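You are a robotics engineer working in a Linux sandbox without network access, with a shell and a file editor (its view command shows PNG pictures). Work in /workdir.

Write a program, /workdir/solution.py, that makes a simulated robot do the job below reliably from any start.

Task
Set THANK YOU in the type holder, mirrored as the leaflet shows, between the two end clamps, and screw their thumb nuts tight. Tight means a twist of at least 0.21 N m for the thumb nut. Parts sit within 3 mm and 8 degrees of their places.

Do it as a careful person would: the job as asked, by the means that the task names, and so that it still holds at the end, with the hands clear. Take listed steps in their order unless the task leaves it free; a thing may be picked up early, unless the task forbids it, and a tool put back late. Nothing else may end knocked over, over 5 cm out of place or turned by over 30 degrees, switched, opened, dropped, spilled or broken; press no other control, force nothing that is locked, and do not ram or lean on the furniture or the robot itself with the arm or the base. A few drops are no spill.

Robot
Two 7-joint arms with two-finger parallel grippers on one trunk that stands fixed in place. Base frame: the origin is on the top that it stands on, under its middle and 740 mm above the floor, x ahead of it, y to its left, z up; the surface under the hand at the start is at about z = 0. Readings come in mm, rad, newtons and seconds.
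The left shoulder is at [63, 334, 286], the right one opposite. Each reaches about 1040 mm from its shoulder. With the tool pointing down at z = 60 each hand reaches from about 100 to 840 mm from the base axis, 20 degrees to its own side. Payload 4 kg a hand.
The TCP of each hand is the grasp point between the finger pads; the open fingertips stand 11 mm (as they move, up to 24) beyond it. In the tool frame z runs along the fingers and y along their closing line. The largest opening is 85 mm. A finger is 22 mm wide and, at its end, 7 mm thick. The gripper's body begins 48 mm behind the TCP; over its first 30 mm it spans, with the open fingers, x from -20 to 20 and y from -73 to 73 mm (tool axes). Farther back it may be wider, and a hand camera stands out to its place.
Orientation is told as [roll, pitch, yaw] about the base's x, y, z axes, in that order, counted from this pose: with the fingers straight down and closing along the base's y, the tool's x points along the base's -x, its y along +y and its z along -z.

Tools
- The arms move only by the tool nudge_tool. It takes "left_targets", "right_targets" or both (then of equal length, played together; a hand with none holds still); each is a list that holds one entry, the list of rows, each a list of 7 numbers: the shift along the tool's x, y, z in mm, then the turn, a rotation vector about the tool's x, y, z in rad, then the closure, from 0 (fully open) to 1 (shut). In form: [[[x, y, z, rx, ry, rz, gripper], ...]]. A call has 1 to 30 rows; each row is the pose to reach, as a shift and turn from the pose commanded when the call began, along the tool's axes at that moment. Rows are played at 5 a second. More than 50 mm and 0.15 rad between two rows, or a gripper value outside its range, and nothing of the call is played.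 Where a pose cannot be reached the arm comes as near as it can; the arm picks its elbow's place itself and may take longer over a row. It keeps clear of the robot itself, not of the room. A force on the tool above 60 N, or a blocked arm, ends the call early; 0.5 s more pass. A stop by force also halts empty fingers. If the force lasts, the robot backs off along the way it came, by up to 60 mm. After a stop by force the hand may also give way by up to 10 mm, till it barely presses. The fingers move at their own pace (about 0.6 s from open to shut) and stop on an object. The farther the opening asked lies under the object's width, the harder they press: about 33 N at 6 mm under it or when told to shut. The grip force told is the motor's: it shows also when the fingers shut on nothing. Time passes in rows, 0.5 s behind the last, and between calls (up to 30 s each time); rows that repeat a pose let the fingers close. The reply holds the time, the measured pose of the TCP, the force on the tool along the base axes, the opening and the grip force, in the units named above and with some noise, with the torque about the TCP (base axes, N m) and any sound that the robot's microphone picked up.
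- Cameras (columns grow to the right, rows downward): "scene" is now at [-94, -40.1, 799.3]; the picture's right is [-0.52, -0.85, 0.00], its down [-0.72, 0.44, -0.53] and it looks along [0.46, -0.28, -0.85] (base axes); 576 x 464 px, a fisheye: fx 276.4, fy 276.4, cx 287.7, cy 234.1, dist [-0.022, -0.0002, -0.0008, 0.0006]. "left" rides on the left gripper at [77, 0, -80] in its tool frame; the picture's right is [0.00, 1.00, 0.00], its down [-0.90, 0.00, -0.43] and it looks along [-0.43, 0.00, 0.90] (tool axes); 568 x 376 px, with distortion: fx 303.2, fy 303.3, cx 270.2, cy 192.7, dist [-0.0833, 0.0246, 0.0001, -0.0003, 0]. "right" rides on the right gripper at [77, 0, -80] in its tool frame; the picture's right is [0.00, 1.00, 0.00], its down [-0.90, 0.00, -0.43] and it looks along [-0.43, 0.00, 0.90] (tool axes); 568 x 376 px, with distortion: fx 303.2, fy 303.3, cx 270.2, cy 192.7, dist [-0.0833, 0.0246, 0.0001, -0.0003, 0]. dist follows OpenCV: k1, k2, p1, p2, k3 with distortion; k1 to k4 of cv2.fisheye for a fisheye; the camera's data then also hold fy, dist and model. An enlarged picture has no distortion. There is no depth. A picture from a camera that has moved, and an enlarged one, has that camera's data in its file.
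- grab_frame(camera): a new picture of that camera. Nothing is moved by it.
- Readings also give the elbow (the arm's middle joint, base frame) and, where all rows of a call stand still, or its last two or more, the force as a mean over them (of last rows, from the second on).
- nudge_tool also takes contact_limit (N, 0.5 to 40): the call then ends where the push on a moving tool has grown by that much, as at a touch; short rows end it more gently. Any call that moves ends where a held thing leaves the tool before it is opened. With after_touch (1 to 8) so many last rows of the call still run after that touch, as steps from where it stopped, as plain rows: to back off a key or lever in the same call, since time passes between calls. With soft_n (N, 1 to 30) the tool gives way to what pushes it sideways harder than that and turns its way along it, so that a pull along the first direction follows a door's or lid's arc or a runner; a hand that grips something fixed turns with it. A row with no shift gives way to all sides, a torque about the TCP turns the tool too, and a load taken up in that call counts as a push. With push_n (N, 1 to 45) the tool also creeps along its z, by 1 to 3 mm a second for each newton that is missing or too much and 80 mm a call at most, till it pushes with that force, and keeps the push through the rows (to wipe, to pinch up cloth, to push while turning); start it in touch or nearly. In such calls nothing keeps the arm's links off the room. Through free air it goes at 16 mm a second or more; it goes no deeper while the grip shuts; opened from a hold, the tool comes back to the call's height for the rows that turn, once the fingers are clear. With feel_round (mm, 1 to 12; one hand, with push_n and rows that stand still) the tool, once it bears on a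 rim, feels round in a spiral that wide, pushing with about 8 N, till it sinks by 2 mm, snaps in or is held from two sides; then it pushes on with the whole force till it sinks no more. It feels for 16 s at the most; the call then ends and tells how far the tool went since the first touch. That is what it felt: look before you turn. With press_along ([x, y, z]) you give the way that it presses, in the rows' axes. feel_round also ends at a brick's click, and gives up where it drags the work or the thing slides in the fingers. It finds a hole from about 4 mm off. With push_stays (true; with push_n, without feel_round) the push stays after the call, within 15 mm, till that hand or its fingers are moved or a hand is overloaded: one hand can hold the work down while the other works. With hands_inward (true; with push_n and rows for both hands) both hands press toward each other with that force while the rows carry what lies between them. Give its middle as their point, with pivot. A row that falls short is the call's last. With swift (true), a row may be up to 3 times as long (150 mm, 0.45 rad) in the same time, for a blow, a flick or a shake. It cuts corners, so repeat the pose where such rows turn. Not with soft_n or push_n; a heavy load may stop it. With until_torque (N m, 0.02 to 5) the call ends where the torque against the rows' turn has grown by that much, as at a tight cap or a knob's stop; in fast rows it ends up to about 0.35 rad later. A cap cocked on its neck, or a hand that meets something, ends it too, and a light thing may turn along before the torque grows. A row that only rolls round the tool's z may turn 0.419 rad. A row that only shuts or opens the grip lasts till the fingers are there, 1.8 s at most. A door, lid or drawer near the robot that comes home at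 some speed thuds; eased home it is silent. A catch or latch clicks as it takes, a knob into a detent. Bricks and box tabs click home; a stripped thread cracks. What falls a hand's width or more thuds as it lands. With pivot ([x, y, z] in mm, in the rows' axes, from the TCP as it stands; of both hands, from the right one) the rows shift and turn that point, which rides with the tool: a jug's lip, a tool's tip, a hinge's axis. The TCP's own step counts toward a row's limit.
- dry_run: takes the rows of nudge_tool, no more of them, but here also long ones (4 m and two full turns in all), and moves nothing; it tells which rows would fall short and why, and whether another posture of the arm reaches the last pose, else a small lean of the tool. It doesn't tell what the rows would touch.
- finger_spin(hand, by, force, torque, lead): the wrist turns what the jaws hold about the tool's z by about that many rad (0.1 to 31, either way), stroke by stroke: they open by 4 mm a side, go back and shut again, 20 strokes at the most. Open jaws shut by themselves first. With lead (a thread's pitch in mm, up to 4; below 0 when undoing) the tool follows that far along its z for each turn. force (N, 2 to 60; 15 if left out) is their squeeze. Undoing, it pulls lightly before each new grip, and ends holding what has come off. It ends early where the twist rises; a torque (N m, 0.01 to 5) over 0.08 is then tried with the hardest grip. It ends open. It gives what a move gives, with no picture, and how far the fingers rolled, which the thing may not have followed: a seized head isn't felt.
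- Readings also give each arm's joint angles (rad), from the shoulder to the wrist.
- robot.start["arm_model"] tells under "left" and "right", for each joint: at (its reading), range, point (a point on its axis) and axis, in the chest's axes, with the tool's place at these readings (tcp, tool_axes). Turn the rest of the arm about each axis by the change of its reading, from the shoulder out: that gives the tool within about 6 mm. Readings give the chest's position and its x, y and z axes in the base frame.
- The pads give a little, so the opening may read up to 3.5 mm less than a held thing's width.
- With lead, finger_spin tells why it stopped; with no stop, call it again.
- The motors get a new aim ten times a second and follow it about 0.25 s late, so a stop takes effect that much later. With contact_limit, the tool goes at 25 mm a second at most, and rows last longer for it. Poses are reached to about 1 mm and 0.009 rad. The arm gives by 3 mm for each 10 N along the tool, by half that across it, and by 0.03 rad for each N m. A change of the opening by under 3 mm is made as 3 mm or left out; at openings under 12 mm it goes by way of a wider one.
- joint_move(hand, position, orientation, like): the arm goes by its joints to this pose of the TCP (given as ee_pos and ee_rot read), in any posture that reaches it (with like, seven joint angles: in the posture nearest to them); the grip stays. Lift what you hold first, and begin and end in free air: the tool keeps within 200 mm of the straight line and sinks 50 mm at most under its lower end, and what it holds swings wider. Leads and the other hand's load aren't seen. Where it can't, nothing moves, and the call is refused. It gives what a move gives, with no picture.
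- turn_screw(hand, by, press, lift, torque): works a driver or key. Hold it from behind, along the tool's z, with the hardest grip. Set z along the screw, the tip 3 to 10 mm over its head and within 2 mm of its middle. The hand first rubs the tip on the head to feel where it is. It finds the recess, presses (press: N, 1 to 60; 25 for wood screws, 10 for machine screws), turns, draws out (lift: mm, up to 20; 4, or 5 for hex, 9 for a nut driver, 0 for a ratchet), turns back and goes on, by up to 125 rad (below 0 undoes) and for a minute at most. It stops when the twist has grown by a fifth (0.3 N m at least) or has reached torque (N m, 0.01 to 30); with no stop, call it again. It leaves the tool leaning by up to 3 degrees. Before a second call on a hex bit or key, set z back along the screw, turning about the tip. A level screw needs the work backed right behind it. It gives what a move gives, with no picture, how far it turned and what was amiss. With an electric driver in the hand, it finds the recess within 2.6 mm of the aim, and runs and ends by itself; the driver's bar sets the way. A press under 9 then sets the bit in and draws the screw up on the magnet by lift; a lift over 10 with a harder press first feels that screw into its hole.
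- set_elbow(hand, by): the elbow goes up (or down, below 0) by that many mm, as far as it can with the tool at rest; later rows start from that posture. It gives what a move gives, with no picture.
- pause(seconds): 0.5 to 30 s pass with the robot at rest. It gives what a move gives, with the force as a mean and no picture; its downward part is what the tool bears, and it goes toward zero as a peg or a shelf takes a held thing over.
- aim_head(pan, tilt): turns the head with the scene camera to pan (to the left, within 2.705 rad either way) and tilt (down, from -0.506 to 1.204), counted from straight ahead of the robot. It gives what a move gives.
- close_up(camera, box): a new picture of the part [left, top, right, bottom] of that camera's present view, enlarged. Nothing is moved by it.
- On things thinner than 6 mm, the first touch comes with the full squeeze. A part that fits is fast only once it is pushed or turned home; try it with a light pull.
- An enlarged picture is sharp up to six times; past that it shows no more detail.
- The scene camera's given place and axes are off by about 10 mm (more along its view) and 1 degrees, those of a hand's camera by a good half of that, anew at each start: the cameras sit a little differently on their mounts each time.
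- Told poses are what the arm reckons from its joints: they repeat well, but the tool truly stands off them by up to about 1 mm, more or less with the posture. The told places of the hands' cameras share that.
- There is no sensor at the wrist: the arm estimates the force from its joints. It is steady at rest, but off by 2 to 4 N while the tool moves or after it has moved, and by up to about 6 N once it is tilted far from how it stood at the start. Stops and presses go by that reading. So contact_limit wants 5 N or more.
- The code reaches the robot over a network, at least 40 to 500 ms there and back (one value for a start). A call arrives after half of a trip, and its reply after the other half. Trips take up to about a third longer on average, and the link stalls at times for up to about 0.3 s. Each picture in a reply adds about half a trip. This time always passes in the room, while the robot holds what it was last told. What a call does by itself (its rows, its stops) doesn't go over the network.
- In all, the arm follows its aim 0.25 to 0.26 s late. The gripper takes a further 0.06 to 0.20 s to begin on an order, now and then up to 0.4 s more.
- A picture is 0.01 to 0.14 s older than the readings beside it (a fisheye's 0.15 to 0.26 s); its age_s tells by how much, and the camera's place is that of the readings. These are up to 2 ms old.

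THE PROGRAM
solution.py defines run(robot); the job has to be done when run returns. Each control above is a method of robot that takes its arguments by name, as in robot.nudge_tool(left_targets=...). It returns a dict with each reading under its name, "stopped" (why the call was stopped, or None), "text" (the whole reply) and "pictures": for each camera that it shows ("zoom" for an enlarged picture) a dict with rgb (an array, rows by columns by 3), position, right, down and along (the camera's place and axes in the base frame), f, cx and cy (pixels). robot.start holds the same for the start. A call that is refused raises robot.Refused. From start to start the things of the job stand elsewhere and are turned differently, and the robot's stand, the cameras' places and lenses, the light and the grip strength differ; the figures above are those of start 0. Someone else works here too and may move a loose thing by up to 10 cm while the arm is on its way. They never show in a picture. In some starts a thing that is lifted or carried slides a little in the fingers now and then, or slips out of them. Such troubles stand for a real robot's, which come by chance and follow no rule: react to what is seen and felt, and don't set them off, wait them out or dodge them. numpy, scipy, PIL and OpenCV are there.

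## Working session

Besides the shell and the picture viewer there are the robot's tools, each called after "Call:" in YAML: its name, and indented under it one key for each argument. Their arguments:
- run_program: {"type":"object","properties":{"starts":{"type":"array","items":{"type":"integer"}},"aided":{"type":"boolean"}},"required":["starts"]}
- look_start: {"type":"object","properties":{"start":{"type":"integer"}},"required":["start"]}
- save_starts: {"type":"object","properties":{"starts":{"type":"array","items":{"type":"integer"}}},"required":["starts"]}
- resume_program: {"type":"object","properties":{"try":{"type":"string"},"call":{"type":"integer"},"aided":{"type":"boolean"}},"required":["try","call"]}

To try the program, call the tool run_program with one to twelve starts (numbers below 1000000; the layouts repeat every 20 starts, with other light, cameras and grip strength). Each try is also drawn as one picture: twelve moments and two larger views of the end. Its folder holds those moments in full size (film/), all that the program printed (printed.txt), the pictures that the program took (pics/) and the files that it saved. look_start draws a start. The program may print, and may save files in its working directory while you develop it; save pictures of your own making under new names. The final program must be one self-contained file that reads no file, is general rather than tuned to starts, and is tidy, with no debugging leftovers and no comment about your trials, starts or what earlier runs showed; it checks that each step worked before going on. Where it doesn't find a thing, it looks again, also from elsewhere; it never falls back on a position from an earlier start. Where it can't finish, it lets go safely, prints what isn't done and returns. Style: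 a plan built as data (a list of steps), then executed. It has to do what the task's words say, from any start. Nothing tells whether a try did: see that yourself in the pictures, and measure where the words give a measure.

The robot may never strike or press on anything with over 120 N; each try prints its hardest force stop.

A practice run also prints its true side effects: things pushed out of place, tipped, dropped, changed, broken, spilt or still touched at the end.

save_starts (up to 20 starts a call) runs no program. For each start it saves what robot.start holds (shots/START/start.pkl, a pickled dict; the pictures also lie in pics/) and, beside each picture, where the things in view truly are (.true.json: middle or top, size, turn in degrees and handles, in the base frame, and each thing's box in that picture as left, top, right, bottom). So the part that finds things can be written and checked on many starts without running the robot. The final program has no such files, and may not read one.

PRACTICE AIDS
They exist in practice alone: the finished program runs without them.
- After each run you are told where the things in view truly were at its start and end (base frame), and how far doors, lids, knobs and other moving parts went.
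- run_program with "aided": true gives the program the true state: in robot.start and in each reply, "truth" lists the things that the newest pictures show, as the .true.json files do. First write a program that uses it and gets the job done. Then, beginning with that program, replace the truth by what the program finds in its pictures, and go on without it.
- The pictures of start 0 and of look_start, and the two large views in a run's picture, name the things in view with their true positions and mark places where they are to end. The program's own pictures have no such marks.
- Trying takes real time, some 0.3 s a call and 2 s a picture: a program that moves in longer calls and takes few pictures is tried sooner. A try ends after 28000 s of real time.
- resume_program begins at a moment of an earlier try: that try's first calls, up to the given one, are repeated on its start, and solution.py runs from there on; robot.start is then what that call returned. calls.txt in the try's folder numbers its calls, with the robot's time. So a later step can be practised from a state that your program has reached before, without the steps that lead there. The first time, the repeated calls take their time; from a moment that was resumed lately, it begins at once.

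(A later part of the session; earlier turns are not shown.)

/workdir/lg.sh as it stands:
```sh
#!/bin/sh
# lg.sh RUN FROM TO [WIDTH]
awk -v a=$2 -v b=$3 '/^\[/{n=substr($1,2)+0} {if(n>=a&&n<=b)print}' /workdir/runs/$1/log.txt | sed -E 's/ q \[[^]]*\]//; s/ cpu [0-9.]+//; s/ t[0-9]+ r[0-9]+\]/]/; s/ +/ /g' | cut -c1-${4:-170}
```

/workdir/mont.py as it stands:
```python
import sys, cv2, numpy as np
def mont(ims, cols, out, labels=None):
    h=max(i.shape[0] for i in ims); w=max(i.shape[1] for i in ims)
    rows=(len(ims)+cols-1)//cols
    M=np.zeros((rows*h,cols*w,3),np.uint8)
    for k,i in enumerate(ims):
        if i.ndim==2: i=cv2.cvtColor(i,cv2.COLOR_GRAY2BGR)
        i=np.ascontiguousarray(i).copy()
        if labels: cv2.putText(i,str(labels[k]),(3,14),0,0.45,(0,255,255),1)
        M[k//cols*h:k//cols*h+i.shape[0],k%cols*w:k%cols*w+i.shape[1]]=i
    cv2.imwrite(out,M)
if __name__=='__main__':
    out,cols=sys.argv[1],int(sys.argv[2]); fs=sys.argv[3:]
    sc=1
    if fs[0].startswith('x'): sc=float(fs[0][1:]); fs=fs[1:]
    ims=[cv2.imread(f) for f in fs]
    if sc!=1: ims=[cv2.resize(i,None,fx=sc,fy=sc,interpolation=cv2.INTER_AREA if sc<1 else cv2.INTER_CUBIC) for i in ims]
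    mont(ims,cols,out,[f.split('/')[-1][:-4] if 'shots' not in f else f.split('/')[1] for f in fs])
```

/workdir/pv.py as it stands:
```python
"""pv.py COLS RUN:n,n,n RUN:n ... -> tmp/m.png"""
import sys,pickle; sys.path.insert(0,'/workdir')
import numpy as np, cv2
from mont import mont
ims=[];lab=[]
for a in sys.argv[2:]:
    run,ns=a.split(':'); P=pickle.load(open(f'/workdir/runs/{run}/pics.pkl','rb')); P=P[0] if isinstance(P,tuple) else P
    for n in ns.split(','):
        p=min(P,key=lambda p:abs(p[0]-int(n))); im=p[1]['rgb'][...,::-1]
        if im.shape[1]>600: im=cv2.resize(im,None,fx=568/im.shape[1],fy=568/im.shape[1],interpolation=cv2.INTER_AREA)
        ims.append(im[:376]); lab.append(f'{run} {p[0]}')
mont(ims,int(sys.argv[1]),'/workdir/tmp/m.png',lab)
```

Call:
run_program:
  starts: [190,191,192,193,194,196,197,198,199,200]
  aided: true

```text
start 190: the program ran to its end; ended at 717 s after 373 calls; force stops 0; side effects: none; picture: runs/031_start190/film.png
truly, at the start (base frame, mm): letter t block middle [463.0, -491.0, 14.0], turned -99.0 degrees; letter h block middle [246.0, 69.0, 14.0], turned 5.0 degrees; letter a block middle [424.0, -429.0, 14.0], turned 4.0 degrees; letter n block middle [218.0, -123.0, 14.0], turned -106.0 degrees; letter k block middle [508.0, -190.0, 14.0], turned 129.0 degrees; heart block middle [242.0, -34.0, 14.0], turned 59.0 degrees; letter y block middle [796.0, -335.0, 14.0], turned -64.0 degrees; letter o block middle [325.0, -315.0, 14.0], turned -24.0 degrees; letter u block middle [668.0, -424.0, 14.0], turned 136.0 degrees; heart block middle [437.0, -129.0, 14.0], turned 44.0 degrees; end clamp middle [93.0, -105.0, 5.0], turned 164.0 degrees; end clamp middle [721.0, -511.0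, 5.0], turned -69.0 degrees; thumb nut middle [147.0, 118.0, 7.0], turned -35.0 degrees; thumb nut middle [594.0, -479.0, 7.0], turned 8.0 degrees; leaflet middle [581.0, -54.0, 133.0], turned -49.0 degrees
truly, at the end (base frame, mm): letter t block middle [463.0, -491.0, 14.0], turned -99.0 degrees; letter h block middle [246.0, 69.0, 14.0], turned 5.0 degrees; letter a block middle [424.0, -429.0, 14.0], turned 4.0 degrees; letter n block middle [240.0, -121.0, 14.0], turned -126.0 degrees; letter k block middle [467.0, -91.0, 16.0], turned -148.0 degrees; heart block middle [242.0, -34.0, 14.0], turned 59.0 degrees; letter y block middle [796.0, -335.0, 14.0], turned -64.0 degrees; letter o block middle [325.0, -315.0, 14.0], turned -24.0 degrees; letter u block middle [668.0, -424.0, 14.0], turned 136.0 degrees; heart block middle [229.0, -237.0, 14.0], turned 26.0 degrees; end clamp middle [342.0, -167.0, 17.0], turned 135.0 degrees; end clamp middle [470.0, -293.0, 17.0], turned -45.0 degrees; thumb nut middle [147.0, 118.0, 7.0], turned -35.0 degrees; thumb nut middle [594.0, -479.0, 7.0], turned 8.0 degrees; leaflet middle [581.0, -54.0, 133.0], turned -49.0 degrees
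68 TESTDROP clamp [-158.  -53.   92.]
97 TESTDROP clamp [132.  11.  92.]
124 TESTDROP K [-13.  60.  92.]
167 Setback: there is no way to take the K.
179 Setback: there is no way to take the K.
191 Setback: there is no way to take the K.
203 Setback: there is no way to take the K.
215 Setback: there is no way to take the K.
227 Setback: there is no way to take the K.
239 Setback: there is no way to take the K.
251 Setback: there is no way to take the K.
263 Setback: there is no way to take the K.
275 Setback: there is no way to take the K.
287 Setback: there is no way to take the K.
299 Setback: there is no way to take the K.
311 Setback: there is no way to take the K.
323 Setback: there is no way to take the K.
335 Setback: there is no way to take the K.
347 Setback: there is no way to take the K.
359 Setback: there is no way to take the K.
371 Setback: there is no way to take the K.
371 Giving up: all attempts to set the K at x -49, y 28 have failed.
end 373 717.1

start 191: the program ran to its end; ended at 793 s after 339 calls; force stops 0; side effects: none; picture: runs/031_start191/film.png
truly, at the start (base frame, mm): letter t block middle [167.0, -293.0, 14.0], turned -58.0 degrees; letter h block middle [381.0, -17.0, 14.0], turned 107.0 degrees; letter a block middle [306.0, -512.0, 14.0], turned 108.0 degrees; letter n block middle [247.0, -29.0, 14.0], turned -179.0 degrees; letter k block middle [160.0, -345.0, 14.0], turned -66.0 degrees; heart block middle [211.0, -137.0, 14.0], turned -157.0 degrees; letter y block middle [562.0, -479.0, 14.0], turned 58.0 degrees; letter o block middle [408.0, -97.0, 14.0], turned 54.0 degrees; letter u block middle [248.0, -539.0, 14.0], turned -30.0 degrees; heart block middle [415.0, -236.0, 14.0], turned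 99.0 degrees; end clamp middle [154.0, 59.0, 5.0], turned 94.0 degrees; end clamp middle [387.0, -593.0, 5.0], turned 80.0 degrees; thumb nut middle [487.0, 104.0, 7.0], turned -61.0 degrees; thumb nut middle [443.0, -679.0, 7.0], turned -112.0 degrees; leaflet middle [559.0, -227.0, 133.0], turned -94.0 degrees
truly, at the end (base frame, mm): letter t block middle [167.0, -293.0, 14.0], turned -58.0 degrees; letter h block middle [381.0, -17.0, 14.0], turned 107.0 degrees; letter a block middle [306.0, -512.0, 14.0], turned 108.0 degrees; letter n block middle [247.0, -29.0, 14.0], turned -179.0 degrees; letter k block middle [160.0, -345.0, 14.0], turned -66.0 degrees; heart block middle [211.0, -137.0, 14.0], turned -157.0 degrees; letter y block middle [562.0, -479.0, 14.0], turned 58.0 degrees; letter o block middle [408.0, -97.0, 14.0], turned 54.0 degrees; letter u block middle [248.0, -539.0, 14.0], turned -30.0 degrees; heart block middle [415.0, -236.0, 14.0], turned 99.0 degrees; end clamp middle [324.0, -160.0, 17.0], turned 90.0 degrees; end clamp middle [403.0, -361.0, 5.0], turned 99.0 degrees; thumb nut middle [487.0, 104.0, 7.0], turned -61.0 degrees; thumb nut middle [443.0, -679.0, 7.0], turned -112.0 degrees
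74 TESTDROP clamp [ 57.  27. 101.]
97 Setback: there is no way to take the clamp.
109 Setback: there is no way to take the clamp.
121 Setback: there is no way to take the clamp.
133 Setback: there is no way to take the clamp.
145 Setback: there is no way to take the clamp.
157 Setback: there is no way to take the clamp.
171 Setback: there is no way to take the clamp.
183 Setback: there is no way to take the clamp.
195 Setback: there is no way to take the clamp.
209 Setback: there is no way to take the clamp.
221 Setback: there is no way to take the clamp.
233 Setback: there is no way to take the clamp.
247 Setback: there is no way to take the clamp.
259 Setback: there is no way to take the clamp.
271 Setback: there is no way to take the clamp.
283 Setback: there is no way to take the clamp.
295 Setback: there is no way to take the clamp.
309 Setback: there is no way to take the clamp.
323 Setback: there is no way to take the clamp.
337 Setback: there is no way to take the clamp.
337 Giving up: all attempts to hang the clamp at x 100, y 0 have failed.
end 339 792.6

start 192: the program ran to its end; ended at 712 s after 369 calls; force stops 0; side effects: none; picture: runs/031_start192/film.png
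truly, at the start (base frame, mm): letter t block middle [249.0, -50.0, 14.0], turned -48.0 degrees; letter h block middle [315.0, 515.0, 14.0], turned -42.0 degrees; letter a block middle [293.0, 285.0, 14.0], turned 132.0 degrees; letter n block middle [603.0, 300.0, 14.0], turned -10.0 degrees; letter k block middle [192.0, 207.0, 14.0], turned -41.0 degrees; heart block middle [375.0, 369.0, 14.0], turned 142.0 degrees; letter y block middle [228.0, 243.0, 14.0], turned -158.0 degrees; letter o block middle [803.0, 394.0, 14.0], turned -55.0 degrees; letter u block middle [97.0, -43.0, 14.0], turned 45.0 degrees; heart block middle [355.0, 310.0, 14.0], turned -166.0 degrees; end clamp middle [618.0, 440.0, 5.0], turned 29.0 degrees; end clamp middle [130.0, 64.0, 5.0], turned 147.0 degrees; thumb nut middle [172.0, -95.0, 7.0], turned -153.0 degrees; leaflet middle [505.0, -6.0, 133.0], turned -132.0 degrees
truly, at the end (base frame, mm): letter t block middle [269.0, -43.0, 14.0], turned -57.0 degrees; letter h block middle [315.0, 515.0, 14.0], turned -42.0 degrees; letter a block middle [425.0, 210.0, 26.0], turned -135.0 degrees; letter n block middle [443.0, 227.0, 26.0], turned 46.0 degrees; letter k block middle [460.0, 245.0, 26.0], turned -135.0 degrees; heart block middle [375.0, 369.0, 14.0], turned 142.0 degrees; letter y block middle [228.0, 243.0, 14.0], turned -158.0 degrees; letter o block middle [803.0, 394.0, 14.0], turned -55.0 degrees; letter u block middle [97.0, -43.0, 14.0], turned 45.0 degrees; heart block middle [355.0, 310.0, 14.0], turned -166.0 degrees; end clamp middle [469.0, 295.0, 17.0], turned 45.0 degrees; end clamp middle [342.0, 167.0, 17.0], turned -135.0 degrees; thumb nut middle [477.0, 301.0, 36.0], turned -158.0 degrees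; thumb nut middle [335.0, 160.0, 36.0], turned -126.0 degrees; leaflet middle [505.0, -6.0, 133.0], turned -132.0 degrees
118 TESTDROP K [-30.  10.  91.]
230 TESTDROP nut [-130.   25.   92.]
257 TESTDROP nut [231.  62.  93.]
329 Setback: the left arm cannot go the way that was planned.
end 369 711.6

start 193: the program ran to its end; ended at 823 s after 485 calls; force stops 0; side effects: none; picture: runs/031_start193/film.png
truly, at the start (base frame, mm): letter t block middle [404.0, -390.0, 14.0], turned -66.0 degrees; letter h block middle [380.0, 115.0, 14.0], turned -7.0 degrees; letter a block middle [557.0, -455.0, 14.0], turned 33.0 degrees; letter n block middle [268.0, -325.0, 14.0], turned -92.0 degrees; letter k block middle [385.0, -515.0, 14.0], turned 87.0 degrees; heart block middle [246.0, -257.0, 14.0], turned 175.0 degrees; letter y block middle [240.0, -405.0, 14.0], turned 37.0 degrees; letter o block middle [295.0, -74.0, 14.0], turned 53.0 degrees; letter u block middle [682.0, -310.0, 14.0], turned -55.0 degrees; heart block middle [582.0, -282.0, 14.0], turned -106.0 degrees; end clamp middle [133.0, 7.0, 5.0], turned 123.0 degrees; end clamp middle [576.0, -610.0, 5.0], turned 10.0 degrees; thumb nut middle [224.0, -43.0, 7.0], turned -172.0 degrees; thumb nut middle [736.0, -471.0, 7.0], turned 38.0 degrees; leaflet middle [619.0, -56.0, 133.0], turned -46.0 degrees
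truly, at the end (base frame, mm): letter t block middle [404.0, -390.0, 14.0], turned -66.0 degrees; letter h block middle [380.0, 115.0, 14.0], turned -7.0 degrees; letter a block middle [426.0, -210.0, 26.0], turned -45.0 degrees; letter n block middle [408.0, -192.0, 26.0], turned -44.0 degrees; letter k block middle [391.0, -175.0, 26.0], turned -44.0 degrees; heart block middle [243.0, -253.0, 14.0], turned 171.0 degrees; letter y block middle [240.0, -405.0, 14.0], turned 37.0 degrees; letter o block middle [296.0, -72.0, 14.0], turned 53.0 degrees; letter u block middle [682.0, -310.0, 14.0], turned -55.0 degrees; heart block middle [582.0, -282.0, 14.0], turned -106.0 degrees; end clamp middle [469.0, -294.0, 17.0], turned -45.0 degrees; end clamp middle [343.0, -166.0, 17.0], turned 136.0 degrees; thumb nut middle [335.0, -160.0, 36.0], turned -173.0 degrees; thumb nut middle [477.0, -301.0, 36.0], turned 44.0 degrees; leaflet middle [619.0, -56.0, 133.0], turned -46.0 degrees
64 TESTDROP clamp [-74.  11.  92.]
133 TESTDROP K [-11.  13.  92.]
208 Setback: the fingers did not get hold of the K.
230 Setback: the fingers did not get hold of the K.
321 TESTDROP N [-25.  28.  91.]
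416 TESTDROP A [105.  20.  92.]
458 TESTDROP nut [206.  40.  92.]
end 485 823.2

start 194: the program ran to its end; ended at 877 s after 421 calls; force stops 0; side effects: none; picture: runs/031_start194/film.png
truly, at the start (base frame, mm): letter t block middle [430.0, -80.0, 14.0], turned -35.0 degrees; letter h block middle [367.0, -313.0, 14.0], turned -89.0 degrees; letter a block middle [523.0, -365.0, 14.0], turned -84.0 degrees; letter n block middle [254.0, -331.0, 14.0], turned 136.0 degrees; letter k block middle [556.0, -315.0, 14.0], turned -171.0 degrees; heart block middle [333.0, 74.0, 14.0], turned 121.0 degrees; letter y block middle [359.0, -386.0, 14.0], turned -15.0 degrees; letter o block middle [251.0, -143.0, 14.0], turned 25.0 degrees; letter u block middle [575.0, -243.0, 14.0], turned 33.0 degrees; heart block middle [513.0, -160.0, 14.0], turned -137.0 degrees; end clamp middle [180.0, -61.0, 5.0], turned 84.0 degrees; end clamp middle [576.0, -446.0, 5.0], turned -116.0 degrees; thumb nut middle [351.0, 149.0, 7.0], turned -47.0 degrees; thumb nut middle [663.0, -337.0, 7.0], turned -72.0 degrees; leaflet middle [596.0, -40.0, 133.0], turned -45.0 degrees
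truly, at the end (base frame, mm): letter t block middle [430.0, -80.0, 14.0], turned -35.0 degrees; letter a block middle [426.0, -211.0, 26.0], turned -46.0 degrees; letter k block middle [391.0, -176.0, 26.0], turned -45.0 degrees; heart block middle [333.0, 74.0, 14.0], turned 121.0 degrees; letter y block middle [359.0, -386.0, 14.0], turned -15.0 degrees; letter u block middle [611.0, -450.0, 14.0], turned 26.0 degrees; heart block middle [513.0, -160.0, 14.0], turned -137.0 degrees; end clamp middle [344.0, -167.0, 17.0], turned 135.0 degrees; end clamp middle [469.0, -294.0, 17.0], turned -45.0 degrees; thumb nut middle [477.0, -301.0, 36.0], turned -47.0 degrees; thumb nut middle [335.0, -160.0, 36.0], turned 6.0 degrees
65 TESTDROP clamp [-179.  -22.   92.]
95 TESTDROP clamp [157.  -5.  91.]
123 TESTDROP K [52. 51. 92.]
267 TESTDROP N [-22. -95.  92.]
329 TESTDROP A [104.  14.  92.]
354 Setback: the fingers did not get hold of the nut.
370 TESTDROP nut [-74.  22.  92.]
end 421 876.4

start 196: the program ran to its end; ended at 1335 s after 679 calls; force stops 5, the hardest at 60 N; side effects: none; picture: runs/031_start196/film.png
truly, at the start (base frame, mm): letter t block middle [411.0, -201.0, 14.0], turned -33.0 degrees; letter h block middle [107.0, 128.0, 14.0], turned -172.0 degrees; letter a block middle [302.0, -379.0, 14.0], turned 89.0 degrees; letter n block middle [282.0, -50.0, 14.0], turned -154.0 degrees; letter k block middle [240.0, -474.0, 14.0], turned -4.0 degrees; heart block middle [161.0, -240.0, 14.0], turned 76.0 degrees; letter y block middle [331.0, -204.0, 14.0], turned 109.0 degrees; letter o block middle [-64.0, -66.0, 14.0], turned -68.0 degrees; letter u block middle [344.0, -76.0, 14.0], turned 22.0 degrees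; heart block middle [277.0, 12.0, 14.0], turned -47.0 degrees; end clamp middle [-51.0, 151.0, 5.0], turned -119.0 degrees; end clamp middle [531.0, -348.0, 5.0], turned -45.0 degrees; thumb nut middle [37.0, 232.0, 7.0], turned 97.0 degrees; thumb nut middle [583.0, -267.0, 7.0], turned 137.0 degrees; leaflet middle [399.0, 88.0, 133.0], turned -46.0 degrees
truly, at the end (base frame, mm): letter t block middle [411.0, -201.0, 14.0], turned -33.0 degrees; letter h block middle [107.0, 128.0, 14.0], turned -172.0 degrees; letter a block middle [214.0, -69.0, 26.0], turned -45.0 degrees; letter n block middle [197.0, -52.0, 26.0], turned -44.0 degrees; letter k block middle [180.0, -35.0, 26.0], turned -45.0 degrees; heart block middle [161.0, -240.0, 14.0], turned 76.0 degrees; letter y block middle [331.0, -204.0, 14.0], turned 109.0 degrees; letter o block middle [-64.0, -66.0, 14.0], turned -68.0 degrees; letter u block middle [344.0, -76.0, 14.0], turned 22.0 degrees; heart block middle [277.0, 12.0, 14.0], turned -47.0 degrees; end clamp middle [131.0, -25.0, 17.0], turned 135.0 degrees; end clamp middle [257.0, -152.0, 17.0], turned -45.0 degrees; thumb nut middle [264.0, -160.0, 36.0], turned 136.0 degrees; thumb nut middle [123.0, -18.0, 36.0], turned 135.0 degrees
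66 TESTDROP clamp [97. 64. 93.]
101 SLIP right [-25.1, 117.6, 92.5]
101 Setback: the right arm did not get through: stopped in row 2 (right hand): the held thing left the t
142 TESTDROP clamp [438.  29.  92.]
155 Setback: the fingers did not get hold of the clamp.
214 TESTDROP N [-4. 49. 91.]
275 Setback: the right arm cannot go the way that was planned.
303 TESTDROP A [335. -49.  92.]
365 SLIP right [121.5, -17.5, 101.8]
365 Setback: the right arm did not get through: stopped in row 1 (right hand): the held thing left the t
408 SLIP left [123.0, -18.4, 95.7]
408 Setback: the left arm did not get through: stopped in row 2 (left hand): the held thing left the too
430 SLIP left [123.6, -17.6, 95.0]
430 Setback: the left arm did not get through: stopped in row 2 (left hand): the held thing left the too
452 Setback: the left arm did not get through: stopped in row 2 (left hand): the force on the tool passe
453 SLIP left [123.5, -17.3, 100.8]
453 Setback: the left arm did not get through: stopped in row 1 (left hand): the held thing left the too
479 Setback: the right arm has no clear way.
485 SLIP left [123.8, -16.9, 94.2]
485 Setback: the left arm did not get through: stopped in row 2 (left hand): the held thing left the too
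507 SLIP left [123.4, -16.8, 93.5]
507 Setback: the left arm did not get through: stopped in row 2 (left hand): the held thing left the too
529 Setback: the left arm did not get through: stopped in row 2 (left hand): the force on the tool passe
530 SLIP left [123.7, -17.9, 101.5]
530 Setback: the left arm did not get through: stopped in row 1 (left hand): the held thing left the too
552 Setback: the left arm did not get through: stopped in row 2 (left hand): the force on the tool passe
553 SLIP left [122.5, -17.9, 97.6]
553 Setback: the left arm did not get through: stopped in row 1 (left hand): the held thing left the too
575 SLIP left [123.4, -17.2, 94.7]
575 Setback: the left arm did not get through: stopped in row 2 (left hand): the held thing left the too
599 Setback: the left arm did not get through: stopped in row 2 (left hand): the force on the tool passe
600 Setback: the left arm did not get through: stopped in row 1 (left hand): the force on the tool passe
601 SLIP left [122.0, -17.1, 102.0]
601 Setback: the left arm did not get through: stopped in row 1 (left hand): the held thing left the too
636 Setback: the right arm has no clear way.
end 679 1334.7

start 197: the program ran to its end; ended at 687 s after 368 calls; force stops 0; side effects: none; picture: runs/031_start197/film.png
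truly, at the start (base frame, mm): letter t block middle [264.0, -449.0, 14.0], turned -11.0 degrees; letter h block middle [439.0, -114.0, 14.0], turned -84.0 degrees; letter a block middle [497.0, -166.0, 14.0], turned 157.0 degrees; letter n block middle [38.0, -147.0, 14.0], turned 4.0 degrees; letter k block middle [536.0, -243.0, 14.0], turned -81.0 degrees; heart block middle [171.0, -20.0, 14.0], turned -67.0 degrees; letter y block middle [362.0, -439.0, 14.0], turned -116.0 degrees; letter o block middle [213.0, 72.0, 14.0], turned -160.0 degrees; letter u block middle [639.0, -456.0, 14.0], turned 177.0 degrees; heart block middle [192.0, -202.0, 14.0], turned -140.0 degrees; end clamp middle [98.0, 100.0, 5.0], turned 72.0 degrees; end clamp middle [486.0, -398.0, 5.0], turned -43.0 degrees; thumb nut middle [185.0, 126.0, 7.0], turned -123.0 degrees; thumb nut middle [683.0, -298.0, 7.0], turned -94.0 degrees; leaflet middle [468.0, 59.0, 133.0], turned -44.0 degrees
truly, at the end (base frame, mm): letter t block middle [264.0, -449.0, 14.0], turned -11.0 degrees; letter h block middle [459.0, -104.0, 14.0], turned -80.0 degrees; letter a block middle [355.0, -140.0, 26.0], turned -45.0 degrees; letter n block middle [338.0, -122.0, 26.0], turned -45.0 degrees; letter k block middle [320.0, -104.0, 26.0], turned -45.0 degrees; heart block middle [171.0, -20.0, 14.0], turned -67.0 degrees; letter y block middle [362.0, -439.0, 14.0], turned -116.0 degrees; letter o block middle [213.0, 72.0, 14.0], turned -160.0 degrees; letter u block middle [639.0, -456.0, 14.0], turned 177.0 degrees; heart block middle [192.0, -202.0, 14.0], turned -140.0 degrees; end clamp middle [399.0, -223.0, 17.0], turned -45.0 degrees; end clamp middle [272.0, -96.0, 17.0], turned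 135.0 degrees; thumb nut middle [264.0, -89.0, 36.0], turned -76.0 degrees; thumb nut middle [406.0, -230.0, 36.0], turned -88.0 degrees; leaflet middle [468.0, 59.0, 133.0], turned -44.0 degrees
66 TESTDROP clamp [-85.   6.  92.]
114 TESTDROP clamp [77. 18. 91.]
130 Setback: there is no way to take the clamp.
193 TESTDROP N [-84. -74.  92.]
209 Setback: the fingers did not get hold of the N.
251 TESTDROP A [32. 48. 92.]
343 TESTDROP nut [194.  75.  91.]
end 368 686.8

start 198: the program ran to its end; ended at 1018 s after 441 calls; force stops 0; side effects: none; picture: runs/031_start198/film.png
truly, at the start (base frame, mm): letter t block middle [586.0, -487.0, 14.0], turned 179.0 degrees; letter h block middle [328.0, -306.0, 14.0], turned 38.0 degrees; letter a block middle [476.0, -298.0, 14.0], turned 109.0 degrees; letter n block middle [163.0, -98.0, 14.0], turned 141.0 degrees; letter k block middle [608.0, -407.0, 14.0], turned -88.0 degrees; heart block middle [204.0, 193.0, 14.0], turned 114.0 degrees; letter y block middle [305.0, -462.0, 14.0], turned 43.0 degrees; letter o block middle [65.0, -119.0, 14.0], turned 4.0 degrees; letter u block middle [228.0, -230.0, 14.0], turned -80.0 degrees; heart block middle [51.0, 221.0, 14.0], turned -156.0 degrees; end clamp middle [123.0, 114.0, 5.0], turned 144.0 degrees; end clamp middle [498.0, -401.0, 5.0], turned -66.0 degrees; thumb nut middle [253.0, 115.0, 7.0], turned -112.0 degrees; thumb nut middle [701.0, -334.0, 7.0], turned -108.0 degrees; leaflet middle [509.0, -61.0, 133.0], turned -41.0 degrees
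truly, at the end (base frame, mm): letter t block middle [586.0, -487.0, 14.0], turned 179.0 degrees; letter h block middle [328.0, -306.0, 14.0], turned 38.0 degrees; letter a block middle [476.0, -298.0, 14.0], turned 109.0 degrees; letter n block middle [163.0, -98.0, 14.0], turned 141.0 degrees; letter k block middle [439.0, -151.0, 16.0], turned -104.0 degrees; heart block middle [204.0, 193.0, 14.0], turned 114.0 degrees; letter y block middle [305.0, -462.0, 14.0], turned 43.0 degrees; letter o block middle [65.0, -119.0, 14.0], turned 4.0 degrees; letter u block middle [228.0, -230.0, 14.0], turned -80.0 degrees; heart block middle [51.0, 221.0, 14.0], turned -156.0 degrees; end clamp middle [271.0, -96.0, 17.0], turned 135.0 degrees; end clamp middle [398.0, -223.0, 17.0], turned -45.0 degrees; thumb nut middle [253.0, 115.0, 7.0], turned -112.0 degrees; thumb nut middle [701.0, -334.0, 7.0], turned -108.0 degrees; leaflet middle [509.0, -61.0, 133.0], turned -41.0 degrees
95 TESTDROP K [143.  38.  99.]
352 Setback: there is no way to take the K.
364 Setback: there is no way to take the K.
380 Setback: there is no way to take the K.
392 Setback: there is no way to take the K.
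405 Setback: there is no way to take the K.
417 Setback: there is no way to take the K.
429 Setback: there is no way to take the K.
441 Setback: there is no way to take the K.
end 441 1017.3

start 199: the program ran to its end; ended at 753 s after 444 calls; force stops 0; side effects: none; picture: runs/031_start199/film.png
truly, at the start (base frame, mm): letter t block middle [231.0, -499.0, 14.0], turned -19.0 degrees; letter h block middle [387.0, -308.0, 14.0], turned 114.0 degrees; letter a block middle [189.0, -277.0, 14.0], turned 112.0 degrees; letter n block middle [166.0, -206.0, 14.0], turned 95.0 degrees; letter k block middle [337.0, -453.0, 14.0], turned -51.0 degrees; heart block middle [476.0, 71.0, 14.0], turned -130.0 degrees; letter y block middle [278.0, -391.0, 14.0], turned 70.0 degrees; letter o block middle [390.0, -95.0, 14.0], turned -144.0 degrees; letter u block middle [470.0, -541.0, 14.0], turned -109.0 degrees; heart block middle [270.0, -22.0, 14.0], turned 75.0 degrees; end clamp middle [139.0, 174.0, 5.0], turned 110.0 degrees; end clamp middle [299.0, -615.0, 5.0], turned -157.0 degrees; thumb nut middle [245.0, 51.0, 7.0], turned 127.0 degrees; thumb nut middle [428.0, -608.0, 7.0], turned -29.0 degrees; leaflet middle [543.0, -200.0, 133.0], turned -90.0 degrees
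truly, at the end (base frame, mm): letter t block middle [231.0, -499.0, 14.0], turned -19.0 degrees; letter h block middle [387.0, -308.0, 14.0], turned 114.0 degrees; letter a block middle [302.0, -201.0, 26.0], turned -90.0 degrees; letter n block middle [303.0, -175.0, 26.0], turned 90.0 degrees; letter k block middle [302.0, -151.0, 26.0], turned -90.0 degrees; heart block middle [476.0, 71.0, 14.0], turned -130.0 degrees; letter y block middle [278.0, -391.0, 14.0], turned 70.0 degrees; letter o block middle [390.0, -95.0, 14.0], turned -144.0 degrees; letter u block middle [470.0, -541.0, 14.0], turned -109.0 degrees; heart block middle [265.0, 39.0, 14.0], turned 71.0 degrees; end clamp middle [274.0, -111.0, 17.0], turned 90.0 degrees; end clamp middle [274.0, -290.0, 17.0], turned -88.0 degrees; thumb nut middle [274.0, -100.0, 36.0], turned 126.0 degrees; thumb nut middle [274.0, -300.0, 36.0], turned -149.0 degrees
120 TESTDROP K [58. 79. 93.]
158 TESTDROP N [-14.  -6.  92.]
254 TESTDROP A [  5. -10.  92.]
331 TESTDROP nut [-99. -64.  97.]
361 SLIP left [265.1, -243.3, 53.1]
362 Setback: the fingers did not get hold of the nut.
409 Setback: there is no way to take the nut.
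end 444 752.7

start 200: the program ran to its end; ended at 608 s after 328 calls; force stops 0; side effects: none; picture: runs/031_start200/film.png
truly, at the start (base frame, mm): letter t block middle [427.0, -95.0, 14.0], turned -58.0 degrees; letter h block middle [298.0, -328.0, 14.0], turned -151.0 degrees; letter a block middle [525.0, -255.0, 14.0], turned -43.0 degrees; letter n block middle [388.0, -63.0, 14.0], turned -153.0 degrees; letter k block middle [476.0, -165.0, 14.0], turned 167.0 degrees; heart block middle [133.0, -184.0, 14.0], turned -84.0 degrees; letter y block middle [378.0, -347.0, 14.0], turned 139.0 degrees; letter o block middle [253.0, 26.0, 14.0], turned 22.0 degrees; letter u block middle [634.0, -362.0, 14.0], turned 137.0 degrees; heart block middle [92.0, -43.0, 14.0], turned -113.0 degrees; end clamp middle [59.0, 102.0, 5.0], turned 118.0 degrees; end clamp middle [582.0, -515.0, 5.0], turned 55.0 degrees; thumb nut middle [164.0, 72.0, 7.0], turned 103.0 degrees; thumb nut middle [774.0, -341.0, 7.0], turned 119.0 degrees; leaflet middle [496.0, 35.0, 133.0], turned -45.0 degrees
truly, at the end (base frame, mm): letter t block middle [429.0, -89.0, 14.0], turned -59.0 degrees; letter h block middle [298.0, -328.0, 14.0], turned -151.0 degrees; letter a block middle [390.0, -174.0, 26.0], turned -46.0 degrees; letter n block middle [373.0, -157.0, 26.0], turned 135.0 degrees; letter k block middle [355.0, -140.0, 26.0], turned -45.0 degrees; heart block middle [133.0, -184.0, 14.0], turned -84.0 degrees; letter y block middle [378.0, -347.0, 14.0], turned 139.0 degrees; letter o block middle [253.0, 26.0, 14.0], turned 22.0 degrees; letter u block middle [634.0, -362.0, 14.0], turned 137.0 degrees; heart block middle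 [92.0, -43.0, 14.0], turned -113.0 degrees; end clamp middle [434.0, -259.0, 17.0], turned -45.0 degrees; end clamp middle [307.0, -131.0, 17.0], turned 136.0 degrees; thumb nut middle [300.0, -124.0, 36.0], turned 132.0 degrees; thumb nut middle [441.0, -266.0, 36.0], turned 122.0 degrees
68 TESTDROP clamp [-239.   39.   91.]
125 TESTDROP K [-17.  47.  92.]
148 Setback: the fingers did not get hold of the K.
170 Setback: the fingers did not get hold of the K.
end 328 607.5
```

```bash
cd /workdir; ./lg.sh 031_start196 338 372 230 | grep -v blobs
```

```text
[338] nudge r 15 {'contact_limit': 14} [398.0, -309.1, 36.3] [0.0, -0.001, 1.51] F [-0.2, 1.4, -0.4] w 42.0 3.5 
[339] nudge r 1 [398.1, -309.1, 36.4] [0.0, -0.001, 1.51] F [0.0, 1.3, -0.4] w 31.9 1.8 
[340] nudge r 2 [398.6, -309.1, 92.2] [0.002, 0.0, 1.51] F [-0.2, 0.6, -0.9] w 31.9 1.2 
[342] nudge r 20 [292.7, -119.1, 91.7] [-0.002, 0.004, -2.026] F [1.0, 0.8, -0.2] w 31.9 5.2 
[343] set_e r 0 {'by': 300} [293.0, -118.9, 91.7] [0.0, -0.004, -2.023] F [-0.1, 0.5, -1.3] w 31.9 2.4 ['right hand out of reach, approached as far as the arm can: row 1']
[345] nudge r 9 [213.7, -69.1, 91.9] [-0.007, 0.002, -0.787] F [2.1, 0.9, -1.1] w 31.9 3.0 
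[346] set_e r 0 {'by': 300} [213.9, -69.0, 92.0] [-0.007, 0.002, -0.789] F [1.3, 1.3, -1.5] w 31.9 1.8 ['right hand out of reach, approached as far as the arm can: row 1']
[347] fit share 0.81 n 100 d [-0.29 -0.42 0.62 0.05 0.42 -0.12] at [213.16 -69.22 55.81 -0.79]
[348] nudge r 14 {'contact_limit': 14} [216.1, -70.6, 48.5] [0.001, -0.005, -0.782] F [0.2, -0.3, 8.6] w 31.9 4.7 
[348] lower ((3, 35), (3, 13.0), (3, 13.0), (3, -2.5)) -> 0.2 part [ 2.96 0.43 0.24 -0.03 0.14 0.12]
[349] fit share 0.72 n 97 d [-0.04 0.04 0.01 -0. -0.01 0.06] at [215.93 -70.92 12.01 -0.78]
[350] nudge r 2 {'contact_limit': 14} [213.7, -68.9, 48.7] [0.002, -0.006, -0.783] F [0.6, 0.5, 0.0] w 31.9 1.6 
[350] lower ((0, 0.5),) -> 0.1 part [ 0.31 0.01 0.14 -0.08 -0.06 0.12]
[351] nudge r 1 [213.7, -69.0, 48.6] [0.002, -0.006, -0.783] F [0.5, 0.3, -1.1] w 42.0 1.1 
[352] nudge r 1 [212.7, -68.2, 92.1] [0.007, -0.005, -0.784] F [-0.4, -0.1, -0.6] w 42.0 1.1 
[353] fit share 0.83 n 113 d [ 0.04 -0.06 -0.01 0. -0. -0.15] at [213.34 -69.08 12.06 -0.79]
Done: set the A at x -0, y 28.
[353] plan screw the nut at x -100, y 0: right final pick [ 581.53 -268.48 27.38 5.5 -0. ] put [122.75 -18.59 49.01 5.5 -0. ]
[355] nudge r 12 [580.5, -268.5, 92.6] [-0.002, -0.003, -0.789] F [0.2, 0.3, -0.4] w 38.9 3.0 
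[356] notice nut[581, -266, -45] | H O T U Y heart heart nut nut unseen 142
[356] fit share 0.99 n 72 d [ 2.05 0.5 -0.01 -0. 0.02 -0. ] at [ 582.67 -266.7 0.36 -0.79]
[357] nudge r 17 {'contact_limit': 14} [582.3, -267.5, 27.8] [-0.005, 0.0, -0.789] F [-0.4, 0.4, -1.2] w 38.9 4.0 
[358] nudge r 1 [582.2, -267.4, 27.8] [-0.005, 0.0, -0.789] F [-0.5, 0.1, -1.1] w 28.1 1.4 
[359] nudge r 2 [582.2, -267.4, 92.7] [-0.005, 0.0, -0.789] F [1.6, -0.2, -1.7] w 28.1 1.6 
[361] nudge r 13 [122.2, -19.7, 91.5] [-0.004, 0.0, -0.787] F [-0.3, 1.2, -0.7] w 28.1 5.4 
[362] fit share 0.61 n 67 d [-3.21 0.44 -1.55 0.38 0.89 0.11] at [120.16 -17.19 62.94 -0.79]
[363] nudge r 9 {'contact_limit': 14} [124.8, -21.2, 66.5] [0.0, -0.014, -0.787] F [0.0, 0.9, -1.1] w 28.1 3.2 ["stopped in row 9 (right hand): the force on the tool changed by as much as was asked; the commanded pose now lies on 
[363] lower ((0, 17.5), (0, 6.5)) -> 15.9 part [ 0.48 0.03 15.91 0.24 0.09 0.06]
[364] nudge r 2 {'push_n': 10, 'feel_round': 3} [122.9, -18.0, 62.2] [-0.004, -0.029, -0.787] F [0.9, 0.7, -0.3] w 28.1 7.7 ['the right tool went since the first touch: [-0.4, 1.0, -1.0]', 'stopped in row 2 (right hand): it sank a
[364] lower () -> 11.6 part [-2.7 0.82 11.56 0.01 -0.77 0.06]
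[365] nudge r 1 [121.5, -17.5, 101.8] [0.004, -0.028, -0.785] F [0.0, 2.5, 0.0] w 0.0 1.2 ['stopped in row 1 (right hand): the held thing left the tool; the commanded pose is now the measured one']
Setback: the right arm did not get through: stopped in row 1 (right hand): the held thing left the tool; the commanded pose is now the measured one.
[366] nudge r 1 [121.5, -17.5, 101.8] [0.004, -0.028, -0.785] F [-0.4, 2.2, 0.2] w 38.9 1.1 
[366] SEARCH nut 2
[368] nudge r 4 [63.8, 14.8, 220.3] [0.005, -0.002, -0.525] F [0.4, 1.1, -1.7] w 38.9 1.4 
[369] notice H[107, 127, 9] | H O T U Y heart heart nut unseen 144
[369] EXAMINE nut [137.65 -26.32 14.01]
[371] nudge r 1 [80.0, 7.2, 219.9] [0.003, 0.002, -0.527] F [0.4, 0.4, -1.5] w 38.9 1.5 
[372] notice H[107, 127, 9] | H O T U Y heart heart nut unseen 144
```

```bash
cd /workdir; ./lg.sh 031_start190 124 168 200 | grep -v 'blobs\|fit share' | cut -c1-200; grep find_leaflet runs/031_start19[018]/log.txt | cut -c1-140
```

```text
[124] nudge r 1 [438.8, -179.2, 92.1] [0.004, -0.002, -2.137] F [-1.4, -0.6, -2.6] w 0.0 1.5 
[124] TESTDROP
Setback: test.
[125] nudge r 1 [438.8, -179.2, 92.1] [0.004, -0.002, -2.137] F [-1.4, -0.6, -2.6] w 42.0 1.1 
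[125] SEARCH K 1
[127] nudge r 4 [472.0, -122.0, 220.2] [0.002, 0.002, -2.1] F [-1.1, -1.7, -0.9] w 42.0 1.1 
[128] notice heart[434, -123, 45] heart[242, -33, 63] N[241, -121, 54] | H N O T U Y heart heart nut nut unseen 221
[128] EXAMINE K [462.08 -93.64 14.06]
[130] nudge r 3 [495.8, -36.8, 220.9] [-0.002, 0.0, -2.093] F [-0.1, 1.0, -1.8] w 42.0 1.4 
[131] notice heart[433, -123, 45] heart[242, -33, 54] H[248, 70, 9] | H N O T U Y heart heart nut nut unseen 218
[133] nudge r 8 [428.2, -35.2, 219.5] [-0.004, 0.007, -1.047] F [-1.2, -1.1, -1.2] w 42.0 2.3 
[134] set_e r 0 {'by': 300} [428.3, -35.3, 220.0] [-0.002, 0.007, -1.047] F [-0.3, -0.8, -0.5] w 42.0 2.2 ['right hand out of reach, approached as far as the arm can: row 1']
[135] notice heart[433, -124, 45] heart[243, -34, 54] N[241, -120, 54] | H N O T U Y heart heart nut nut unseen 217
[137] nudge r 8 [395.7, -93.3, 220.2] [0.007, 0.002, 0.004] F [-0.7, -1.3, -1.6] w 42.0 2.3 
[138] notice heart[433, -124, 45] O[325, -314, -18] | H N O T U Y heart heart nut nut unseen 212
[140] nudge r 18 [392.3, -647.6, 329.7] [-0.005, -0.002, -2.403] F [-1.3, -0.6, -0.3] w 42.0 5.1 
[142] nudge l 13 [495.3, -93.7, 149.5] [-0.007, -0.004, -3.14] F [-0.8, -0.5, 1.1] w 36.4 3.9 
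[143] notice heart[436, -121, 54] | H N O T U Y heart heart nut nut unseen 212
[143] locate K 4 views seed [456.9 -90.47 13.94] -> [466.66 -91.7 16. ] z-axis [ 0.53 -0.85 0. ] x-axis [-0.85 -0.53 -0. ] filled 0.81 truth ('letter k block', [467.0, -91.0, 16.0], -148.0, 90)
[143] plan set the K at x -49, y 28: left RELOC pick [ 435.69 -120.88 36.76 4.08 0. ] put [ 229.91 -236.82 36.8 3.6 0. ]
[145] nudge l 7 [436.1, -120.8, 92.3] [0.0, -0.002, -2.201] F [0.5, -0.2, -0.4] w 42.4 3.2 
[146] notice K[459, -80, -103] heart[434, -123, 45] | H K O T U Y heart heart nut nut unseen 212
[147] nudge l 15 {'contact_limit': 14} [434.2, -123.4, 36.6] [0.003, 0.002, -2.309] F [0.3, 0.3, 1.2] w 42.4 4.5 
[148] nudge l 1 [434.2, -123.4, 36.7] [0.005, 0.002, -2.309] F [0.4, 0.3, 1.4] w 32.4 2.3 
[149] nudge l 2 [433.5, -123.2, 92.0] [0.003, 0.002, -2.311] F [0.2, -0.8, -0.8] w 32.4 1.8 
[151] nudge l 6 [229.5, -236.7, 92.7] [0.0, -0.003, -2.684] F [-0.5, -0.6, 0.8] w 32.0 3.4 
[152] notice N[243, -122, 54] O[325, -313, -18] | H K N O T U Y heart nut nut unseen 211
[153] nudge l 15 {'contact_limit': 14} [229.9, -236.4, 36.6] [0.0, -0.003, -2.683] F [-0.6, 0.0, 3.0] w 32.0 6.1 
[153] lower ((0, 25), (0, -1)) -> -0.2 part [ 0.07 0.39 -0.2 0.01 0.18 -0.18]
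[154] nudge l 1 [229.9, -236.5, 35.6] [0.0, -0.003, -2.683] F [-0.1, -0.2, 1.4] w 42.0 1.9 
[155] nudge l 2 [229.8, -236.6, 93.0] [0.002, -0.003, -2.683] F [0.1, -0.3, -0.9] w 42.0 0.9 
[155] plan set the K at x -49, y 28: NONE
[155] EXAMINE K [466.66 -91.7 16. ]
[157] nudge l 8 [499.2, -91.8, 150.6] [0.004, -0.003, -3.14] F [0.2, 0.0, -0.5] w 42.0 2.2 
[158] notice heart[230, -237, 26] | H K N O T U Y heart heart nut nut unseen 211
[160] nudge l 8 [483.9, -119.9, 150.4] [-0.005, -0.002, 2.094] F [-0.7, 0.0, -0.1] w 42.0 2.3 
[161] notice N[244, -122, 54] | H N O T U Y heart heart nut nut unseen 210
[163] nudge l 8 [450.2, -120.3, 150.4] [-0.001, -0.002, 1.042] F [-0.3, 0.1, 0.9] w 42.0 2.3 
[164] notice | H N O T U Y heart heart nut nut unseen 210
[166] nudge l 8 [434.4, -91.2, 150.3] [-0.002, -0.001, 0.0] F [0.8, -1.1, 0.3] w 42.0 2.7 
[167] notice | H N O T U Y heart heart nut nut unseen 210
[167] locate K 4 views seed [467.51 -88.35 13.94] -> [467.72 -90.76 16. ] z-axis [ 0.56 -0.83 0. ] x-axis [-0.83 -0.56 -0. ] filled 0.87 truth ('letter k block', [467.0, -91.0, 16.0], -148.0, 90)
Setback: there is no way to take the K.
[167] plan set the K at x -49, y 28: NONE
[167] EXAMINE K [467.72 -90.76 16. ]
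runs/031_start190/log.txt:[8 t2 r17] find_leaflet [-10.   154.     0.    -0.08] 0.72 cpu 2.4
runs/031_start190/log.txt:[13 t13 r36] find_leaflet [  0.   158.     0.    -0.08] 0.71 cpu 2.3
runs/031_start190/log.txt:[33 t40 r82] find_leaflet [ -0.   158.     0.    -0.08] 0.72 cpu 2.9
runs/031_start190/log.txt:[57 t80 r171] find_leaflet [  0.   158.     0.    -0.08] 0.71 cpu 2.9
runs/031_start191/log.txt:[6 t0 r16] find_leaflet [-25.   142.     0.    -0.08] 0.92 cpu 2.4
runs/031_start191/log.txt:[12 t17 r43] find_leaflet [-30.   138.    -0.    -0.08] 0.91 cpu 2.5
runs/031_start191/log.txt:[36 t59 r103] find_leaflet [-30.   138.    -0.    -0.08] 0.92 cpu 2.8
runs/031_start191/log.txt:[64 t111 r195] find_leaflet [-30.   138.    -0.    -0.08] 0.92 cpu 3.0
runs/031_start198/log.txt:[6 t0 r17] find_leaflet [ 75.   102.     0.     0.08] 0.70 cpu 2.5
runs/031_start198/log.txt:[12 t16 r40] find_leaflet [65.   98.    0.    0.08] 0.70 cpu 2.6
runs/031_start198/log.txt:[32 t46 r92] find_leaflet [65.   98.    0.    0.08] 0.70 cpu 2.4
runs/031_start198/log.txt:[56 t91 r174] find_leaflet [65.   98.    0.    0.08] 0.70 cpu 2.6
```

```bash
cd /workdir; ./lg.sh 031_start196 364 364 600 | head -1; ./lg.sh 031_start196 373 408 230 | grep 'locate\|plan\|fit sh' | head; echo; ./lg.sh 031_start198 95 352 200 | grep 'locate\|plan\|EXAM\|SEARCH\|Setb' | cut -c1-190 | head -50; python3 pv.py 3 031_start196:362 031_start198:99,102 031_start191:81,84 031_start190:143
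```

```text
[364] nudge r 2 {'push_n': 10, 'feel_round': 3} [122.9, -18.0, 62.2] [-0.004, -0.029, -0.787] F [0.9, 0.7, -0.3] w 28.1 7.7 ['the right tool went since the first touch: [-0.4, 1.0, -1.0]', 'stopped in row 2 (right hand): it sank and bears again, or is held from two sides; the commanded pose is now the measured one']
[381] locate nut 3 views seed [107.96 -9.33 13.99] -> [122.73 -18.81 34.96] z-axis [0. 0. 1.] x-axis [-0.79 0.62 0. ] filled 0.48 truth ('thumb nut', [123.0, -18.0, 36.0], 136.0, 0)
[381] plan screw the nut at x -100, y 0: left final pick [122.73 -18.81 54.97 3.26 -0. ] put [123.84 -18.27 49.08 3.3 0. ]
[402] locate nut 4 views seed [136.59 -23.85 14.07] -> [123.92 -18.39 35.77] z-axis [0. 0. 1.] x-axis [0.9 0.43 0. ] filled 0.45 truth ('thumb nut', [123.0, -18.0, 36.0], 136.0, 0)
[402] plan screw the nut at x -100, y 0: left final pick [123.92 -18.39 55.78 0.45 -0. ] put [123.84 -18.27 49.08 2.36 -0. ]
[405] fit share 0.89 n 72 d [ 0.02 0.47 0. -0.01 0.01 0. ] at [123.74 -17.96 28.77 0.45]

Setback: test.
[96] SEARCH K 1
[106] EXAMINE K [ 745.55 -392.85 13.57]
[122] EXAMINE K [ 23.5 460.71 14.63]
[125] EXAMINE K [ 63.8 501.01 14.62]
[137] EXAMINE K [261.08 112.81 14.23]
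[151] EXAMINE K [ 265.31 -302.97 13.97]
[166] EXAMINE K [112.58 -73.87 14.23]
[193] EXAMINE K [153.99 513.14 14.75]
[212] EXAMINE K [168.82 455.86 14.68]
[232] EXAMINE K [ 599.05 -827.67 13.22]
[242] EXAMINE K [ 662.71 -764.05 13.25]
[249] EXAMINE K [ 639.37 -787.38 13.24]
[262] EXAMINE K [ 696.66 -730.12 13.26]
[270] EXAMINE K [607.8 20.85 14.04]
[328] EXAMINE K [ 444.4 -163.65 13.94]
[340] locate K 4 views seed [ 433.8 -148.8 13.96] -> [ 439.92 -153.3 16. ] z-axis [-0.24 -0.97 0. ] x-axis [-0.97 0.24 -0. ] filled 0.80 truth ('letter k block', [439.0, -151.0, 16.0], -104.
[340] plan set the K at x -49, y 28: NONE
[340] EXAMINE K [ 439.92 -153.3 16. ]
[352] locate K 4 views seed [ 444.4 -155.17 13.95] -> [ 439.65 -153.13 16. ] z-axis [-0.25 -0.97 0. ] x-axis [-0.97 0.25 -0. ] filled 0.78 truth ('letter k block', [439.0, -151.0, 16.0], -10
Setback: there is no way to take the K.
[352] plan set the K at x -49, y 28: NONE
[352] EXAMINE K [ 439.65 -153.13 16. ]
```

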